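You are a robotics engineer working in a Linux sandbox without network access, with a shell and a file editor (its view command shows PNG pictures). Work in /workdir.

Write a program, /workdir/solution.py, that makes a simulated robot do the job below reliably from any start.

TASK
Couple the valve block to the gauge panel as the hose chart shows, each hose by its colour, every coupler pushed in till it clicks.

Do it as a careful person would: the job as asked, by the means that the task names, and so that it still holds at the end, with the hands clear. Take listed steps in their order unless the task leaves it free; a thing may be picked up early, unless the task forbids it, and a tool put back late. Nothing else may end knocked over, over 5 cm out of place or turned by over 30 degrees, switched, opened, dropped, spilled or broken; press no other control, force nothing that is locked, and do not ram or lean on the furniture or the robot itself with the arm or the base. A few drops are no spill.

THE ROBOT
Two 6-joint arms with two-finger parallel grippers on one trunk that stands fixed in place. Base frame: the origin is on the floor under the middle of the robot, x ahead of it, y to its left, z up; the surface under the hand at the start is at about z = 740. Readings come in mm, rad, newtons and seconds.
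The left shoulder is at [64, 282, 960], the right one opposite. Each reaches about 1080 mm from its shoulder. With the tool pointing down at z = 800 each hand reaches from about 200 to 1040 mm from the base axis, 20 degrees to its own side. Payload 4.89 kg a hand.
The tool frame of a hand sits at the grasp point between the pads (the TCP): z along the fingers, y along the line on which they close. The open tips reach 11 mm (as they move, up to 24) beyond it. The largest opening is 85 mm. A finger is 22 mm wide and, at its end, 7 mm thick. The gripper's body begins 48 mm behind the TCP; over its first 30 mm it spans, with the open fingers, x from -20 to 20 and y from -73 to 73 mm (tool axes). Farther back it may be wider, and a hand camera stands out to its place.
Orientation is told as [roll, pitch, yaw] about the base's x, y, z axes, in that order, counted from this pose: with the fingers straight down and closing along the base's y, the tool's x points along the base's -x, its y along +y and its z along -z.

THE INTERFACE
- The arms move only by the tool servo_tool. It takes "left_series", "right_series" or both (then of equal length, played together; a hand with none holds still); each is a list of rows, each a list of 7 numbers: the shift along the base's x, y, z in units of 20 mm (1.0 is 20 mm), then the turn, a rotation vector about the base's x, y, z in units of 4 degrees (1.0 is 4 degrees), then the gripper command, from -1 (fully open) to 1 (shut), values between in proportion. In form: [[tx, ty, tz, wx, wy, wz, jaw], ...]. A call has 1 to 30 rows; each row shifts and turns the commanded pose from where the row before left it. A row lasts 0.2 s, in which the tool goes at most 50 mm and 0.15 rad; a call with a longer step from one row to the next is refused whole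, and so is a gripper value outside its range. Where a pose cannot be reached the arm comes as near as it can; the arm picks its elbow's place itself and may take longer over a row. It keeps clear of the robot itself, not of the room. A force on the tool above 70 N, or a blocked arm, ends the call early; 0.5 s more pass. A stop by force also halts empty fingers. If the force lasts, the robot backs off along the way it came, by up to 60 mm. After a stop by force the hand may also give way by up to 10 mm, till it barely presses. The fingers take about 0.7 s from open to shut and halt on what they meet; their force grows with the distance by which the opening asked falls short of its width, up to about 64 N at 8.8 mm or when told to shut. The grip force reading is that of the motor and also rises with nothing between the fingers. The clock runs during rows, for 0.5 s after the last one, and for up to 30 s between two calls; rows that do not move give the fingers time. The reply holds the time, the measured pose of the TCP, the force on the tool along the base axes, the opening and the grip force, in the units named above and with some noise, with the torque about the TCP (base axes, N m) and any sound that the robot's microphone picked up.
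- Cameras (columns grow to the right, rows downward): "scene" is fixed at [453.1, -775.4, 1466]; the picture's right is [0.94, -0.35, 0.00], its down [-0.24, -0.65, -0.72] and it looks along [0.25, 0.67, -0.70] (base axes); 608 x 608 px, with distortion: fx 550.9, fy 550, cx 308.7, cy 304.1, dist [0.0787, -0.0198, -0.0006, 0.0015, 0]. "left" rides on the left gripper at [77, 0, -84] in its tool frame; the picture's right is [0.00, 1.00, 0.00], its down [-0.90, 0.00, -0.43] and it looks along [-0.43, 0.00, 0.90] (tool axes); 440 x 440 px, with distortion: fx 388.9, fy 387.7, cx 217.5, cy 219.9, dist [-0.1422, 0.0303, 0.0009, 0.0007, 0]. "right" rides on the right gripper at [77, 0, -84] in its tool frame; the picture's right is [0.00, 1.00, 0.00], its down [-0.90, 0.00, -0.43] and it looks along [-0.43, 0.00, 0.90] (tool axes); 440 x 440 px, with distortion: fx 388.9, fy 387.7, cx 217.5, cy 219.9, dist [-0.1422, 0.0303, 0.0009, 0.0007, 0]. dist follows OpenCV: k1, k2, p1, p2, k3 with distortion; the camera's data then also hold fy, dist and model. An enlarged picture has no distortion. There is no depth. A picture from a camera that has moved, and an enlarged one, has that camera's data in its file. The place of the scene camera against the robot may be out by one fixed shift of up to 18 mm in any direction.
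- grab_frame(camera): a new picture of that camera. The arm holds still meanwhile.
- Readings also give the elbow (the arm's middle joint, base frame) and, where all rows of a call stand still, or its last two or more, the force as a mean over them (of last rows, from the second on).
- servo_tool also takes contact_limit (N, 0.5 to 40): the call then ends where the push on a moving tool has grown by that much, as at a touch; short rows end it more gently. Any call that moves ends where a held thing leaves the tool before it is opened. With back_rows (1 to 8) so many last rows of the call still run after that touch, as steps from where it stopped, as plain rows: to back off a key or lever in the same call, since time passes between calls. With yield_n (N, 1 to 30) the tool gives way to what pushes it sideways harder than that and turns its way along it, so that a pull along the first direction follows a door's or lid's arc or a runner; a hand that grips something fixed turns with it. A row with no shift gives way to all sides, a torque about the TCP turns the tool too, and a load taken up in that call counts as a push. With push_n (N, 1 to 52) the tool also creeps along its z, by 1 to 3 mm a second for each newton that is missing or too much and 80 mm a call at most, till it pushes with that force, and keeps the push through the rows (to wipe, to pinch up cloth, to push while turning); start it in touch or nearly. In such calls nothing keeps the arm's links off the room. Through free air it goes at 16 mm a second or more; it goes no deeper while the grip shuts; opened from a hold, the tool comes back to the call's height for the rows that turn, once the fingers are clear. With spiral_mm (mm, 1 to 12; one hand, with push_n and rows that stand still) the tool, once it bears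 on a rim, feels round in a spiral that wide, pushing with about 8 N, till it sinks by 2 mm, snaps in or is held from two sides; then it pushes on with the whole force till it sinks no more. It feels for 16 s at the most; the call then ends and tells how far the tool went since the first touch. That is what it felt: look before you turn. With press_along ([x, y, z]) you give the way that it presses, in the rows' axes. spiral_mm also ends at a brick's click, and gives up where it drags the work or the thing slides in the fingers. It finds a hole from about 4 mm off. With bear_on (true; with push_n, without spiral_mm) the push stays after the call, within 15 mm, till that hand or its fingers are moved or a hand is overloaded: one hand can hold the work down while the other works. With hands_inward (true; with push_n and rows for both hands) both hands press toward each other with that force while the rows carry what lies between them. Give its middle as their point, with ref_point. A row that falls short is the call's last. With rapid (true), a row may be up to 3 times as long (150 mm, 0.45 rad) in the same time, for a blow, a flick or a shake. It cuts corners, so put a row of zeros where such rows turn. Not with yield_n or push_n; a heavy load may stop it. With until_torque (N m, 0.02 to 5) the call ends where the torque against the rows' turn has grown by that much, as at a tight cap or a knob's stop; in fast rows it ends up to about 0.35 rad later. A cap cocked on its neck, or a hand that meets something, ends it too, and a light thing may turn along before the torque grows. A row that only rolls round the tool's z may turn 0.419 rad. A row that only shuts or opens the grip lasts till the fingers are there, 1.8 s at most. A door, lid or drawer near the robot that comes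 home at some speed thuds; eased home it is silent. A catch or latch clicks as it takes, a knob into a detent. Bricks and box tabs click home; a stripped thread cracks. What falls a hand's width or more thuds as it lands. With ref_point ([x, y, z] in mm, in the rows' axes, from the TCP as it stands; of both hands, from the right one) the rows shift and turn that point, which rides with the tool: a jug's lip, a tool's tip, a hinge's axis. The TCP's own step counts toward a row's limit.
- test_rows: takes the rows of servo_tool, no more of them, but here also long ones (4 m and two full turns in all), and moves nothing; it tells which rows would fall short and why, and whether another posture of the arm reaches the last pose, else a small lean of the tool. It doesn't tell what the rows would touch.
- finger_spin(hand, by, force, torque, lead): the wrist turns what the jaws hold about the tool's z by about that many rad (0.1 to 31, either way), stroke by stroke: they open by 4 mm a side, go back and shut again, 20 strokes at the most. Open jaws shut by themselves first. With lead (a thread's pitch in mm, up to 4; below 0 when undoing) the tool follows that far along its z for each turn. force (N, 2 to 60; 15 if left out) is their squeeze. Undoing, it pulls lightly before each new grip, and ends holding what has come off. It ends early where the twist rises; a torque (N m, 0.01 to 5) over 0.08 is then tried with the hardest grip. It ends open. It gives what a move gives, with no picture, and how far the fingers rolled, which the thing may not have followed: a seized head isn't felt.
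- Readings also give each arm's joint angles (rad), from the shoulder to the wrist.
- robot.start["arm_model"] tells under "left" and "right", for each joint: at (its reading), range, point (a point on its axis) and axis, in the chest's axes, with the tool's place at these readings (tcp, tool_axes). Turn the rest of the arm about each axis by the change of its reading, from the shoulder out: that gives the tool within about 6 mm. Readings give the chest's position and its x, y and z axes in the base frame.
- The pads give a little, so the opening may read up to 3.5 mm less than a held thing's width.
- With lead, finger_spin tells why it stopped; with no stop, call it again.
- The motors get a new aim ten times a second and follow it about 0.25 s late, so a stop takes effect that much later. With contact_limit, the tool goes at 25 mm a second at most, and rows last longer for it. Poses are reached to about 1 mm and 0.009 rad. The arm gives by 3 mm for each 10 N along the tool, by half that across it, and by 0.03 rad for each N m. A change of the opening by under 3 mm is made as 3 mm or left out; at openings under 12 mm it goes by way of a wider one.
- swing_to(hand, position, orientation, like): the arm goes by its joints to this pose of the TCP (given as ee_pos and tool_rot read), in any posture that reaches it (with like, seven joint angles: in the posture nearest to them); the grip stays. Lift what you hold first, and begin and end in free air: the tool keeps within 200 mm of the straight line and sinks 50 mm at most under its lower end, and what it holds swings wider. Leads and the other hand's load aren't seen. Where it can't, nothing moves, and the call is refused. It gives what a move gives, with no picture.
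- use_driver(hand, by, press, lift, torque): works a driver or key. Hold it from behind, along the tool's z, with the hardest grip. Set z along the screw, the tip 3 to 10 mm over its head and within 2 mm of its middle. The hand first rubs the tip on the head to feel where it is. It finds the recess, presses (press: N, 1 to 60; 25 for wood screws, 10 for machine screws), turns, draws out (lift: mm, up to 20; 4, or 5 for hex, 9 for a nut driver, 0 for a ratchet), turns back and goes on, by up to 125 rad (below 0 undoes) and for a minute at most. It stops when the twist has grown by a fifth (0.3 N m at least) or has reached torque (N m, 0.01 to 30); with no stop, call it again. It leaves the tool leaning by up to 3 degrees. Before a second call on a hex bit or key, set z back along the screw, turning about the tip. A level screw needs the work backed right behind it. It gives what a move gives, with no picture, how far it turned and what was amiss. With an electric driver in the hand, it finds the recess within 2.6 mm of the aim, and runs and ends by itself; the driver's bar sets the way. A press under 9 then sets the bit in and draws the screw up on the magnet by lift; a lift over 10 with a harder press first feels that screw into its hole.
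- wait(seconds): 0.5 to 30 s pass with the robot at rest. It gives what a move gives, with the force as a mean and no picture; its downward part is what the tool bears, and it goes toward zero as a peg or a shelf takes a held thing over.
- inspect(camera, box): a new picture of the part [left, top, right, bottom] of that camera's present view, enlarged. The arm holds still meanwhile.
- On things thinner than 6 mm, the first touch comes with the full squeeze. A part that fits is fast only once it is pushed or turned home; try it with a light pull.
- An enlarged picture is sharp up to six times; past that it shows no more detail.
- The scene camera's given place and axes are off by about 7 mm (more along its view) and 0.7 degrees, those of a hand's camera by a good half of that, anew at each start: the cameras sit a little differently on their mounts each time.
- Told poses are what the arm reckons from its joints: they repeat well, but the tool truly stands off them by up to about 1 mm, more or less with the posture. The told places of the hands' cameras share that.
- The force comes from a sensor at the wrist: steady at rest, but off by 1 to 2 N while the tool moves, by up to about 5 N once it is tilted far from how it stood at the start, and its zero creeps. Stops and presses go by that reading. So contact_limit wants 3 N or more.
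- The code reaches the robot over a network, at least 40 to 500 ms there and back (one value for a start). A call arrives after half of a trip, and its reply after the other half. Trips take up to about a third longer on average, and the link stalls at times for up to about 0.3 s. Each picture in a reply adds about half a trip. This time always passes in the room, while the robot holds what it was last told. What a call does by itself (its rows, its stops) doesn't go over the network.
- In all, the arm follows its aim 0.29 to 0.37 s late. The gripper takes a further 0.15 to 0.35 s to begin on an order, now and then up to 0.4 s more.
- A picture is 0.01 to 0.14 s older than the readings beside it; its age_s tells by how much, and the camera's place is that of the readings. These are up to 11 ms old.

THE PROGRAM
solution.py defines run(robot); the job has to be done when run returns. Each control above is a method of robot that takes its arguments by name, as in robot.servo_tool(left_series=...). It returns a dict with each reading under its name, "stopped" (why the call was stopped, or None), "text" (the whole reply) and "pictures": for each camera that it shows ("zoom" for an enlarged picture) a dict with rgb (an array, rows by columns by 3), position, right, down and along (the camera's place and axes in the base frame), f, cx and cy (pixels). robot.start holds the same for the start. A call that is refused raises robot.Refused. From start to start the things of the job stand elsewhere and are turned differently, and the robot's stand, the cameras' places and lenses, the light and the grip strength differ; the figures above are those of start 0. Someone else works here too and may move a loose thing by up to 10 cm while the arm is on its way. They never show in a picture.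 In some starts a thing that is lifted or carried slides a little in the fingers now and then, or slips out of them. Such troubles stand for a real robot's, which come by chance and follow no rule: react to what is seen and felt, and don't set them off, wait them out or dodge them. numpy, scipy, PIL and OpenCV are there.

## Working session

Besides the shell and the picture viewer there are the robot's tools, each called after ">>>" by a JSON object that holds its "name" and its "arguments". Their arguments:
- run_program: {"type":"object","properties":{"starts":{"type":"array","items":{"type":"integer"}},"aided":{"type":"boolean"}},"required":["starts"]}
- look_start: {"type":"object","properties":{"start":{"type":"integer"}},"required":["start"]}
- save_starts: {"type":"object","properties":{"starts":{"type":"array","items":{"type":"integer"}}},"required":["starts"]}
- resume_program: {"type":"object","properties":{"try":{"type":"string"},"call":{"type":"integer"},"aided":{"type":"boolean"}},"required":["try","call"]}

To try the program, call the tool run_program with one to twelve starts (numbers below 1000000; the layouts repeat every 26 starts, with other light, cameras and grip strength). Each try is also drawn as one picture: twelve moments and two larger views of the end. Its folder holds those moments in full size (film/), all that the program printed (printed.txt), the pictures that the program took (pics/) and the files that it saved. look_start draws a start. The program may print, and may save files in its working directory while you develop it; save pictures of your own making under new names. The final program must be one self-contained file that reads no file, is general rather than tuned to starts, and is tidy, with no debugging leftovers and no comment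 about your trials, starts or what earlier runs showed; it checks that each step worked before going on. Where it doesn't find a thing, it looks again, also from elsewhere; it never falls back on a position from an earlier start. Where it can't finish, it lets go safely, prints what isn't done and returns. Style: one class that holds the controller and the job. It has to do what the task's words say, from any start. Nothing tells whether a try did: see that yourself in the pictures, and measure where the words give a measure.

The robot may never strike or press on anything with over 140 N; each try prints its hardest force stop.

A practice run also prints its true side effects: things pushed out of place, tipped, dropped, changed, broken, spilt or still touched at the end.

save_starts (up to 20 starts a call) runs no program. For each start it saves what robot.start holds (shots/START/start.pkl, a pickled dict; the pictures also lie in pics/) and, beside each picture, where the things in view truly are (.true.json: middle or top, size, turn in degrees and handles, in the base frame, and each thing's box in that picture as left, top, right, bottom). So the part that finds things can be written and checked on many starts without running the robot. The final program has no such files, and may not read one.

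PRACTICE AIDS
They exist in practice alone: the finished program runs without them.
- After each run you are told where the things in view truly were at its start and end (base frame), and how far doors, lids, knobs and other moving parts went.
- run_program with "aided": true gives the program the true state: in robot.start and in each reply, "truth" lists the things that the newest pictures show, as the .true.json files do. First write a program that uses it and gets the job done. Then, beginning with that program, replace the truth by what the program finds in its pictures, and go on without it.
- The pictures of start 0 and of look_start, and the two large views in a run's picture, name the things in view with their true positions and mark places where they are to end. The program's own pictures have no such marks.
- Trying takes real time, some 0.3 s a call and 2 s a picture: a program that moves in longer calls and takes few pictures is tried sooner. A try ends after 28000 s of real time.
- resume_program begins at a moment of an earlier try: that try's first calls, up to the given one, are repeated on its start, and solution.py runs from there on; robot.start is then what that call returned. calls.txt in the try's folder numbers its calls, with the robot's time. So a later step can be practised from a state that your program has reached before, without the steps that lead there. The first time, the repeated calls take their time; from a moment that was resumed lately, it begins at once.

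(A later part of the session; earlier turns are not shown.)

```bash
cd /workdir && ls && wc -l core.py dev.py && sed -n 1,420p core.py
```

```text
ba.py
bad.pkl
base.py
cam.py
core.py
core_v1.py
core_v2.py
core_v2b.py
core_v3.py
dev.py
ds.pkl
ds.py
e1.py
e2.py
e_data.py
ed4.py
ex1.py
ex2.py
ex3.py
ex4.py
ex5.py
exp.py
fake.py
ft.pkl
mkx.py
mo.py
mont.py
pics
pr.sh
runs
shots
sm.py
solution.py
start0
t.py
t1.py
t10.py
t11.py
t12.py
t2.py
t3.py
t4.py
t5.py
t6.py
t7.py
t8.py
t9.py
tr.py
tr2.py
v
vw.py
x1.py
x2.py
x3.py
 1357 core.py
   91 dev.py
 1448 total
"""Couple the valve block to the gauge panel as the hose chart shows.

Lengths are in mm, angles in degrees, forces in N.  A hand's attitude is a yaw about the
vertical and a pitch that swings the fingers toward the side of the hand camera.
"""
import itertools

import cv2
import numpy as np
from scipy.ndimage import map_coordinates
from scipy.optimize import least_squares
from scipy.spatial.transform import Rotation

HANDS = ("left", "right")
OTHER, SIDE = {"left": "right", "right": "left"}, {"left": 1, "right": -1}
UP = np.array([0.0, 0.0, 1.0])

# Hue range of each hose colour; black is told by its darkness.
HUES = {"red": (-25, 12), "orange": (12, 35), "yellow": (35, 70), "green": (85, 170), "blue": (195, 255)}
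COLOURS = (*HUES, "black")
BLACK = COLOURS.index("black")

# The rig, from the middle of the valve ports at bench level: x away from the robot, y to its left.
PORT_NAMES = ("PTABRL", "123456")
VALVE, GAUGE = 0, 1
ROW_X, ROW_PITCH, ROW_TOP = (0.0, 138.0), (46.0, 54.0), (42.0, 34.0)
LABEL_SIZE, LABEL_X, PORT_RISE = 26.5, -29.0, 14.0
BENCH_X, BENCH_Y = (-165.0, 520.0), 640.0
# Fixed things as x from, x to, half width, height at the front, height at the back.
VALVE_BLOCK = ((-46, 20, 138, 42, 42), (-11, 11, 126, 56, 56), (-30, 2, 166, 32, 32))
GAUGE_PANEL = ((90, 160, 162, 34, 34), (127, 149, 146, 48, 48), (160, 262, 162, 40, 100), (188, 232, 192, 32, 32))
CHART, BACK_WALL = ((275, 520, 400, 10, 420),), ((520, 900, 900, 500, 500),)
FIXTURES = VALVE_BLOCK + GAUGE_PANEL + CHART + BACK_WALL
CHART_FACE = ((280, 520, 420, 0, 280),)
LOOPS = ((-30, 170, 150, 250, 250),)    # where the coupled hoses stand

# A hose has a coupler at each end: steel nose, coloured sleeve, steel ferrule.
NOSE, SLEEVE, FERRULE, RADIUS = 13.0, 28.0, 15.0, 8.0
HANG = 460.0                            # how far below the hand the other end of a hoisted hose hangs
SPAN = 220.0                            # how far apart two hands carry the ends of a hose
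HOISTED, CARRIED = 590.0, 310.0         # heights of a hand that hoists a hose, and of one over the coupled hoses

# Cells of a bench map hold the number of a colour, or one of these.
BARE, UNSEEN = -1, -2

# Points of a hand in its tool frame.
CAMERA, CAMERA_TILT = np.array([77.0, 0.0, -84.0]), 25.5
HEEL = np.array([-11.0, 0.0, 24.0])     # fingertip corner that touches the bench
TOE = np.array([11.0, 0.0, 24.0])       # fingertip corner that pushes a standing coupler home
GRIP = np.array([-6.5, 0.0, 18.6])      # point between the pads that lies on a held coupler's axis
GRIP_BEHIND = 4.5                       # how far that point is behind the middle of the sleeve
LEAN = 57.0                             # how far a hand leans back over a hose that it is free to take as it likes
LEAST_LEAN = (20.0, 50.0)               # the lean that it needs for a valve port and for a gauge port
OPEN, AJAR, NARROW = 85.0, 28.0, 21.0
STIFFNESS = 2.0                         # N for each mm that a pushing hand is held back


class Trouble(Exception):
    """A step did not work out."""


class HoseJob:
    """Controller of the two arms and the job of coupling the hoses."""

    def __init__(self, robot):
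        self.robot = robot
        self.state = dict(robot.start)
        self.sounds = []
        self.opening = dict.fromkeys(HANDS, OPEN)
        self.mount = {hand: np.zeros(6) for hand in HANDS}
        self.tint = {hand: np.ones(3) for hand in HANDS}
        self.arms = {hand: self.measure_arm(hand) for hand in HANDS}
        self.rig = {}
        self.origin = np.array([720.0, 0.0, 740.0])
        self.rig_axes = np.eye(3)
        self.outline = self.hull_points(AJAR)
        self.chart = {}         # colour -> its gauge port and its valve port
        self.side = {}          # colour -> 1 if the hose lies on the left, -1 on the right
        self.standing = {}      # port -> colour of the coupler that stands in it
        self.clicked = set()
        self.awkward = []       # places where a coupler could not be taken
        # What each hand holds: the coupler's colour, the hand's lean against it, and its nose in the tool frame.
        self.held = dict.fromkeys(HANDS)
        self.parked = set()
        self.busy = "right"     # the hand that moved last

    # ------------------------------------------------------------------ geometry

    @staticmethod
    def turn(axis, angle):
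        return Rotation.from_euler(axis, angle, degrees=True).as_matrix()

    @staticmethod
    def attitude(yaw, pitch):
        """Tool axes as columns."""
        cy, sy = np.cos(np.radians(yaw)), np.sin(np.radians(yaw))
        cp, sp = np.cos(np.radians(pitch)), np.sin(np.radians(pitch))
        return np.array([[-cy * cp, -sy, -cy * sp], [-sy * cp, cy, -sy * sp], [sp, 0.0, -cp]])

    @staticmethod
    def wrap(angle):
        return (angle + 180.0) % 360.0 - 180.0

    def to_base(self, points):
        return np.asarray(points, float) @ self.rig_axes.T + self.origin

    def to_rig(self, points):
        return (np.asarray(points, float) - self.origin) @ self.rig_axes

    @staticmethod
    def label_place(row, column):
        return np.array([ROW_X[row] + LABEL_X, (2.5 - column) * ROW_PITCH[row], ROW_TOP[row]])

    def port_place(self, port, hand=None):
        """Middle of a port's mouth; with a hand, as that arm reckons it."""
        local = self.label_place(*port) + [-LABEL_X, 0.0, PORT_RISE]
        if hand is None:
            return self.to_base(local)
        return self.rig[hand][:3] + self.turn("z", self.rig[hand][3]) @ local

    # ------------------------------------------------------------------ reach and clearance

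    def measure_arm(self, hand):
        model = self.state["arm_model"][hand]
        points = np.array(model["point"]) + self.state["chest position"]
        across = np.array(model["axis"][1])
        planar = points - np.outer(points @ across, across)
        hand_link = np.linalg.norm(points[6] - points[5] - (points[6] - points[5]) @ np.array(model["axis"][6])
                                   * np.array(model["axis"][6]))
        wrist = points[5] + np.array(model["axis"][5]) * ((points[6] - points[5]) @ np.array(model["axis"][5]))
        return {"base": points[0], "offset": (points[5] - points[0]) @ across, "link": hand_link,
                "tool": np.linalg.norm(np.array(model["tcp"]) + self.state["chest position"] - wrist),
                "span": np.linalg.norm(planar[3] - planar[1]) + np.linalg.norm(planar[4] - planar[3])}

    def heading(self, hand, place):
        away = np.asarray(place) - self.arms[hand]["base"]
        return np.degrees(np.arctan2(away[1], away[0]))

    def unwind(self, hand, place, yaw):
        """The turn of that yaw which the wrist can take at this place."""
        heading = self.heading(hand, place)
        return heading + self.wrap(yaw - heading)

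    def posture(self, hand, place, axes):
        """Spare reach of the arm, roll of its last joint, and the places of its two wrist housings."""
        arm = self.arms[hand]
        wrist = place - arm["tool"] * axes[:, 2]
        away = wrist - arm["base"]
        swing = np.arctan2(away[1], away[0]) - np.arcsin(arm["offset"] / max(np.hypot(*away[:2]), 200.0))
        ahead = np.array([np.cos(swing), np.sin(swing), 0.0])
        x, y, z = axes[:, 2]
        link = np.array([-z * ahead[0], -z * ahead[1], x * ahead[0] + y * ahead[1]])
        link /= max(np.linalg.norm(link), 1e-6)
        joint = wrist - arm["link"] * link
        spare = arm["span"] - np.hypot((joint - arm["base"]) @ ahead, joint[2] - arm["base"][2])
        roll = np.degrees(np.arctan2(link @ axes[:, 1], -link @ axes[:, 0]))
        return spare, roll, np.array([wrist, joint])

    def reaches(self, hand, place, yaw, pitch, margin=12.0):
        spare, roll, _ = self.posture(hand, place, self.attitude(yaw, pitch))
        return spare > margin and abs(roll) < 160.0 and abs(self.wrap(yaw - self.heading(hand, place))) < 160.0

    @staticmethod
    def hand_parts(opening):
        """Corners of the convex parts of a hand, in its tool frame: fingers first."""
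        inner = opening / 2
        tip = 24.0 - 13.0 * (opening / OPEN) ** 2.5
        parts = []
        for side in (-1, 1):
            pad = itertools.product((-11, 11), (inner, inner + 7), (tip, tip - 38))
            back = itertools.product((-11, 11), (inner + 7, inner + 12), (tip - 6, tip - 38))
            link = [*itertools.product((-15, 15), (inner + 2, inner + 32), (tip - 42,)),
                    *itertools.product((-19, 19), (10, 66 + opening / 12), (-62, -82))]
            parts += [np.array(list(part), float) * [1, side, 1] for part in (pad, back, link)]
        ring = [(39 * np.cos(a), 39 * np.sin(a)) for a in np.arange(8) * np.pi / 4]
        parts.append(np.array([(x, y, z) for x, y in ring for z in (-100, -150, -200)]))
        parts.append(np.array(list(itertools.product((-54, -30), (-20, 20), (-84, -120))), float))
        parts.append(np.array([(x, y, z) for x, z in ((65, -97), (88, -83), (98, -104), (76, -115))
                               for y in (-15, 15)], float))
        return parts

    def hull_points(self, opening):
        """Points that outline a hand."""
        points = [(a + b) / 2 for part in self.hand_parts(opening)
                  for a, b in itertools.combinations_with_replacement(part, 2)]
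        return np.unique(np.round(points), axis=0)

    def gap_to(self, fixtures, points):
        """Distance of each point from these fixtures and from the standing couplers."""
        x, y, z = self.to_rig(points).T
        gap = np.full(len(x), 1e3)
        for x0, x1, half, front, back in fixtures:
            top = np.interp(x, (x0, x1), (front, back))
            slope = np.hypot(1.0, (back - front) / (x1 - x0))
            outside = np.stack([np.maximum(x0 - x, x - x1), np.abs(y) - half, (z - top) / slope])
            gap = np.minimum(gap, np.linalg.norm(np.maximum(outside, 0), axis=0) + np.minimum(outside.max(0), 0))
        for port in self.standing:
            px, py, pz = self.to_rig(self.port_place(port))
            gap = np.minimum(gap, np.maximum(np.hypot(x - px, y - py) - RADIUS, z - pz - SLEEVE - FERRULE - 5))
        return gap

    def clearance(self, hand, place, yaw, pitch, fixtures=FIXTURES):
        axes = self.attitude(yaw, pitch)
        housings = self.posture(hand, place, axes)[2]
        return min(self.gap_to(fixtures, place + self.outline @ axes.T).min(), self.gap_to(fixtures, housings).min() - 70.0)

    def hands_by_distance(self, place):
        return sorted(HANDS, key=lambda hand: np.linalg.norm(place - self.arms[hand]["base"]))

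    # ------------------------------------------------------------------ arm control

    def note(self, reply):
        self.state.update(reply)
        if reply.get("heard"):
            self.sounds.append(str(reply["heard"]))
        return reply

    def pose(self, hand):
        axes = Rotation.from_euler("xyz", self.state[hand + "_tool_rot"]).as_matrix() @ self.attitude(0, 0)
        return np.array(self.state[hand + "_ee_pos"], float), axes

    def angles(self, hand):
        place, axes = self.pose(hand)
        yaw = np.degrees(np.arctan2(-axes[0, 1], axes[1, 1]))
        return self.unwind(hand, place, yaw), np.degrees(np.arctan2(axes[2, 0], -axes[2, 2]))

    def point(self, hand, local):
        place, axes = self.pose(hand)
        return place + axes @ local

    def force(self, hand):
        return np.array(self.state[hand + "_ft_force"], float)

    def row(self, hand, shift=(0, 0, 0), turn=(0, 0, 0)):
        jaw = float(np.clip(1 - 2 * self.opening[hand] / OPEN, -1, 1))
        return [float(v) / 20 for v in shift] + [float(np.degrees(v)) / 4 for v in turn] + [jaw]

    def play(self, series, **options):
        """Run the rows given for each hand; tells whether they all ran."""
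        count = max(len(rows) for rows in series.values())
        series = {hand: rows + [self.row(hand)] * (count - len(rows)) for hand, rows in series.items()}
        for first in range(0, count, 30):
            part = {hand + "_series": rows[first:first + 30] for hand, rows in series.items()}
            reply = self.note(self.robot.servo_tool(**part, **options))
            if reply["stopped"] or "out of reach" in reply["text"]:
                return False
        return True

    def rows_through(self, hand, poses, speed, least=1):
        """Rows through poses (place, yaw, pitch), drawn in toward the arm's base where they are too far."""
        place, axes = self.pose(hand)
        last = np.r_[place, self.angles(hand)]
        rows = []
        for goal, yaw, pitch in poses:
            goal = np.r_[goal, self.unwind(hand, goal, yaw), pitch]
            change = goal - last
            count = max(least, int(np.ceil(max(np.linalg.norm(change[:3]) / speed, np.hypot(*change[3:]) / 7.5))))
            for step in range(1, count + 1):
                now = last + change * step / count
                next_place, next_axes = now[:3], self.attitude(*now[3:])
                for _ in range(4):
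                    lack = 6.0 - self.posture(hand, next_place, next_axes)[0]
                    inward = (self.arms[hand]["base"] - next_place) * [1, 1, 0]
                    next_place = next_place + max(lack, 0.0) * inward / np.linalg.norm(inward)
                turn = Rotation.from_matrix(next_axes @ axes.T).as_rotvec()
                parts = int(np.ceil(max(np.linalg.norm(next_place - place) / 49, np.linalg.norm(turn) / 0.148, 0.1)))
                rows += [self.row(hand, (next_place - place) / parts, turn / parts)] * parts
                place, axes = next_place, next_axes
            last = goal
        return rows

    def follow(self, hand, poses, speed=45.0, rest=0, **options):
        return self.play({hand: self.rows_through(hand, poses, speed) + [self.row(hand)] * rest}, **options)

    def go(self, hand, place, yaw, pitch, **options):
        return self.follow(hand, [(place, yaw, pitch)], **options)

    def shift(self, hand, by, speed=10.0, rest=0, **options):
        """Move the commanded place, whatever the tool is bearing on."""
        count = max(1, int(np.ceil(np.linalg.norm(by) / speed)))
        return self.play({hand: [self.row(hand, np.asarray(by) / count)] * count + [self.row(hand)] * rest}, **options)

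    def set_jaws(self, hand, opening):
        self.opening[hand] = opening
        self.play({hand: [self.row(hand)]})
        return self.state[hand + "_width"]

    def at_height(self, place, height):
        return np.r_[place[:2], self.origin[2] + height]

    def move(self, hand, poses, **options):
        if not self.follow(hand, poses, **options):
            raise Trouble(f"the {hand} arm was held up on its way")

    def move_together(self, poses):
        """Take each of these hands to its pose, all in step."""
        count = max(len(self.rows_through(hand, [pose], 22.0)) for hand, pose in poses.items())
        if not self.play({hand: self.rows_through(hand, [pose], 22.0, count) for hand, pose in poses.items()}):
            raise Trouble("the arms were held up on their way")

    def rise(self, hand, height):
        """Go straight up; among the hoses with care, stepping aside where one catches on the hand."""
        place, angles = self.pose(hand)[0], self.angles(hand)
        _, y, z = self.to_rig(place)
        if z > height - 25.0:
            return
        if not self.standing or abs(y) > 330.0:
            return self.move(hand, [(self.at_height(place, height), *angles)])
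        for aside in ((0, 0, 0), (70, 0, 0), (-70, 0, 0), (0, 90, 0), (0, -90, 0)):
            foot = place + self.turn("z", angles[0]) @ aside
            if any(aside):
                here = self.pose(hand)[0]
                slack = max(self.to_rig(here)[2] - 90.0, z)
                self.follow(hand, [(self.at_height(spot, slack), *angles) for spot in (here, foot)], contact_limit=12.0)
            if self.go(hand, self.at_height(foot, height), *angles, contact_limit=12.0):
                return
        raise Trouble(f"the {hand} hand is caught")

    def travel(self, hand, place, yaw, pitch):
        """Take an empty hand to a pose by way of the free air over the bench and the hoses."""
        self.take_over(hand)
        start, height = self.pose(hand)[0], 340.0 if self.standing else 200.0
        near = np.linalg.norm(place - start) < 120.0 and np.hypot(*self.wrap(np.subtract(self.angles(hand), (yaw, pitch)))) < 25.0
        if near and self.to_rig([start, place])[:, 2].min() > 150.0:
            return self.move(hand, [(place, yaw, pitch)])
        self.rise(hand, height)
        self.move(hand, [(self.at_height(place, max(height, self.to_rig(place)[2])), yaw, pitch), (place, yaw, pitch)])

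    def park(self, hand):
        if hand not in self.parked:
            self.rise(hand, 340.0)
            self.move(hand, [(np.array([480.0, SIDE[hand] * 560.0, self.origin[2] + 340.0]), 0.0, 0.0)])
            self.parked.add(hand)

    def take_over(self, hand):
        """Get the other arm out of the way, unless it holds a hose."""
        if not self.held[OTHER[hand]]:
            self.park(OTHER[hand])
        self.parked.discard(hand)
        self.busy = hand

    # ------------------------------------------------------------------ cameras

    def picture(self, hand, around=None, span=90.0):
        """A picture of a hand camera; around a place, an enlarged one about span wide."""
        if around is None:
            shot = self.note(self.robot.grab_frame(camera=hand))["pictures"][hand]
        else:
            whole = around[0]
            middle = self.project(whole, around[1])[0]
            half = np.clip(span / 2 * whole["K"][0, 0] / np.linalg.norm(around[1] - whole["origin"]), 40, 200)
            middle = np.clip(middle, half, whole["rgb"].shape[0] - half)
            box = [int(v) for v in np.r_[middle - half, middle + half]]
            shot = self.note(self.robot.inspect(camera=hand, box=box))["pictures"]["zoom"]
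        view = {"hand": hand, "rgb": shot["rgb"].astype(np.float32), "tool": self.pose(hand),
                "opening": self.state[hand + "_width"], "lens": np.array(shot.get("dist", np.zeros(5)), float),
                "K": np.array([[shot["f"], 0, shot["cx"]], [0, shot.get("fy", shot["f"]), shot["cy"]], [0, 0, 1.0]]),
                "told": (np.array(shot["position"], float), np.array([shot["right"], shot["down"], shot["along"]]))}
        return self.mounted(view, self.mount[hand])

    @staticmethod
    def mounted(view, mount):
        """The view with its camera's place and axes corrected for the way it sits on its mount."""
        origin, axes = view["told"]
        axes = Rotation.from_rotvec(mount[3:], degrees=True).as_matrix() @ axes
        return {**view, "origin": origin - mount[:3] @ axes, "axes": axes}

    @staticmethod
    def project(view, points):
        local = (np.reshape(points, (-1, 3)) - view["origin"]) @ view["axes"].T
        x, y = np.clip(local[:, :2] / np.maximum(local[:, 2:], 1.0), -1.5, 1.5).T
        k1, k2, p1, p2, k3 = view["lens"]
        r2 = x * x + y * y
        scale = 1 + r2 * (k1 + r2 * (k2 + r2 * k3))
        bent = np.c_[x * scale + 2 * p1 * x * y + p2 * (r2 + 2 * x * x), y * scale + p1 * (r2 + 2 * y * y) + 2 * p2 * x * y]
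        return bent * np.diag(view["K"])[:2] + view["K"][:2, 2]

    @staticmethod
    def straighten(view, pixels):
        """Pixels as directions in the camera's axes, with a depth of one."""
        flat = cv2.undistortPointsIter(np.asarray(pixels, float).reshape(-1, 1, 2), view["K"], view["lens"],
                                       None, None, (cv2.TERM_CRITERIA_COUNT, 20, 0)).reshape(-1, 2)
        return np.c_[flat, np.ones(len(flat))]

    @staticmethod
    def on_level(view, directions, level):
        rays = directions @ view["axes"]
        return view["origin"] + rays * ((level - view["origin"][2]) / np.minimum(rays[:, 2], -1e-3))[:, None]

    def vantage(self, hand, target, distance, yaw, pitch=CAMERA_TILT, aside=0.0):
        """A pose in reach that has the camera look at the target, as near to this attitude as may be."""
        heading = self.heading(hand, target)
        off = self.wrap(yaw - heading)
        for cut, share in sorted(itertools.product(range(0, 65, 5), (1.0, 0.75, 0.5, 0.25, 0.0)),
                                 key=lambda c: c[0] + 0.2 * abs(off) * (1 - c[1])):
            axes = self.attitude(heading + off * share, pitch - cut)
            sight = self.attitude(heading + off * share, pitch - cut - CAMERA_TILT)[:, 2]
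            place = target - distance * sight - axes @ CAMERA + aside * axes[:, 1]
            place[2] = max(place[2], self.origin[2] + 170.0)
            if pitch - cut > -45 and self.reaches(hand, place, heading + off * share, pitch - cut):
                return place, heading + off * share, pitch - cut
        return None

    def look(self, hand, target, distance, yaw, pitch=CAMERA_TILT, aside=0.0):
        pose = self.vantage(hand, target, distance, yaw, pitch, aside)
        if pose is None:
            return None
        self.opening[hand] = OPEN
        self.travel(hand, *pose)
        return self.picture(hand)

    def unhidden(self, view):
        """Pixels that the hand's own fingers leave free."""
        free = np.ones(view["rgb"].shape[:2], np.uint8)
        place, axes = view["tool"]
        for part in self.hand_parts(view["opening"])[:6]:
            corners = self.project(view, place + part @ axes.T)
            cv2.fillConvexPoly(free, cv2.convexHull(np.round(corners).astype(np.int32)), 0)
        size = int(view["K"][0, 0] / 40) | 1
        return cv2.erode(free, np.ones((size, size), np.uint8)) > 0
```

```bash
cd /workdir && cat dev.py
```

```text
import pickle, time, traceback, builtins
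LOG=None; CAP=2100; SCENES=True
def print(*a):
    global LOG
    LOG=LOG or open('log.txt','w')
    builtins.print(*a,file=LOG,flush=True)
def brief(o):
    if isinstance(o,np.ndarray): return str(np.round(o,1)) if o.size<12 else 'arr'
    if isinstance(o,dict): return '{'+' '.join(brief(v) for k,v in o.items())+'}' if len(o)<9 else 'dict'
    if isinstance(o,(list,tuple)): return '('+' '.join(brief(v) for v in o[:8])+')'
    if isinstance(o,(float,np.floating)): return '%.1f'%o if abs(o)>2 else '%.2f'%o
    return str(o)
class Dev(HoseJob):
    n=0; calls=0; depth=0; verbose=False
    def log(self,*a): print('%6.1f c%d v%d'%(self.state['time_s'],self.calls,self.n),'  '*self.depth,*[brief(x) for x in a])
    def note(self,r):
        self.calls+=1
        if r.get('heard'): self.log('HEARD',r['heard'])
        if r.get('truth'): self.truth=r['truth']
        return super().note(r)
    def dump(self,v,name):
        pickle.dump((v,{k:getattr(self,k) for k in 'origin rig_axes rig mount tint standing clicked chart side awkward busy held parked'.split()},self.state.get('truth')),open(name,'wb'))
    def picture(self,*a,**k):
        v=super().picture(*a,**k)
        self.dump({**v,'rgb':v['rgb'].astype(np.uint8)},f'v{self.n:03d}.pkl'); self.n+=1
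        return v
    def play(self,series,**o):
        ok=super().play(series,**o); hand=list(series)[0]
        if (not ok and ('as much as was asked' not in self.state['text'] or o.get('contact_limit',0)>15)) or 'spiral_mm' in o: self.log('!!',str([l[:260] for l in self.state['text'].split('\n') if not l.startswith(('left_','right_','chest','time_s','left joints','right joints'))]))
        if self.verbose: self.log('.',self.point(hand,self.verbose[0])-self.verbose[1],np.array(self.angles(hand)),self.force(hand),self.state[hand+'_width'])
        return ok
    def scene(self): self.note(self.robot.grab_frame(camera='scene'))
    def enter_bore(self,hand,nose,mouth):
        self.verbose=(nose,mouth)
        try: return super().enter_bore(hand,nose,mouth)
        finally: self.verbose=False
    def press_home(self,hand,port,*a):
        self.verbose=(TOE,self.port_place(port,hand))
        try: return super().press_home(hand,port,*a)
        finally: self.verbose=False
    def near(self,colour,p):
        t=[x for x in self.state.get('truth') or [] if x['name']==colour+' coupler']
        return t and min(t,key=lambda x:np.linalg.norm(np.array(x['centre'])-p))
    def nose_in_hand(self,hand):
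        n=super().nose_in_hand(hand); h=self.held[hand]; p,a=self.pose(hand); yaw,pitch=self.angles(hand)
        c={'yaw':yaw,'tilt':pitch-h['lean']}; m=p+a@n-(SLEEVE/2+NOSE)*self.nose_axis(c); x=self.near(h['colour'],p)
        if x: self.log('inhand',(x['centre']-m)@self.attitude(c['yaw'],c['tilt']),x['tilt'],'w',self.state[hand+'_width'])
        return n
    def hanging_sleeve(self,view,colour,guess):
        r=super().hanging_sleeve(view,colour,guess); x=self.near(colour,guess)
        self.log('hang',r is not None,*([x['centre']-guess,self.to_rig(x['centre']),x['tilt']] if x else [])); return r
    def fit_sleeve(self,s):
        r=super().fit_sleeve(s)
        if s[0][1]['tilt']==-90:
            x=r and self.near(r['colour'],r['middle']); self.log('hangfit',r and (r['tilt'],r['fit'],r['swell']),*([r['middle']-x['centre'],self.to_rig(x['centre']),x['tilt']] if x else []))
        return r
    def examine(self,c,*a):
        r=super().examine(c,*a)
        t=[x for x in self.state.get('truth') or [] if x['name']==c['colour']+' coupler']
        if t and r:
            x=min(t,key=lambda x:np.linalg.norm(np.array(x['centre'])-r['middle'])); self.log('err',r['middle']-x['centre'],self.wrap(r['yaw']-x['yaw']-90),x['tilt'])
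        if r: self.log('rig',self.to_rig(r['middle']).round(),round(r['yaw']),round(r['tilt']))
        return r
    def work_on(self,colour):
        if self.state['time_s']>CAP: raise SystemError('time cap')
        self.dump(None,f's{self.calls:04d}.pkl')
        try: return super().work_on(colour)
        finally: self.scene() if SCENES else None
    def calibrate(self,hand):
        super().calibrate(hand); self.log(hand,self.rig[hand],self.mount[hand],self.tint[hand])
    def check_ports(self):
        before=set(self.clicked); super().check_ports(); self.log('doubtful',str(before-self.clicked))
def traced(name):
    f=getattr(Dev,name)
    def g(self,*a,**k):
        t=time.process_time(); self.log('>',name,*[x for x in a if not (isinstance(x,np.ndarray) and x.size>12)]) if name in LOUD else None; self.depth+=1
        try: r=f(self,*a,**k)
        finally: self.depth-=1
        if r is not None or name not in LOUD: self.log('<',name,r,'cpu',time.process_time()-t)
        return r
    setattr(Dev,name,g)
LOUD='work_on pick lay_down hoist take_hanging plug press_home recover sweep_mouth press_again unplug'.split()
for _n in LOUD+'chart_rows order_of_work examine enter_bore held_sideways sleeve_front'.split(): traced(_n)
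def run(robot):
    np.set_printoptions(suppress=True,precision=2,linewidth=200)
    j=Dev(robot); t=time.time()
    try: j.run()
    except Exception: print(traceback.format_exc())
    j.scene(); j.log('END real',time.time()-t)
```

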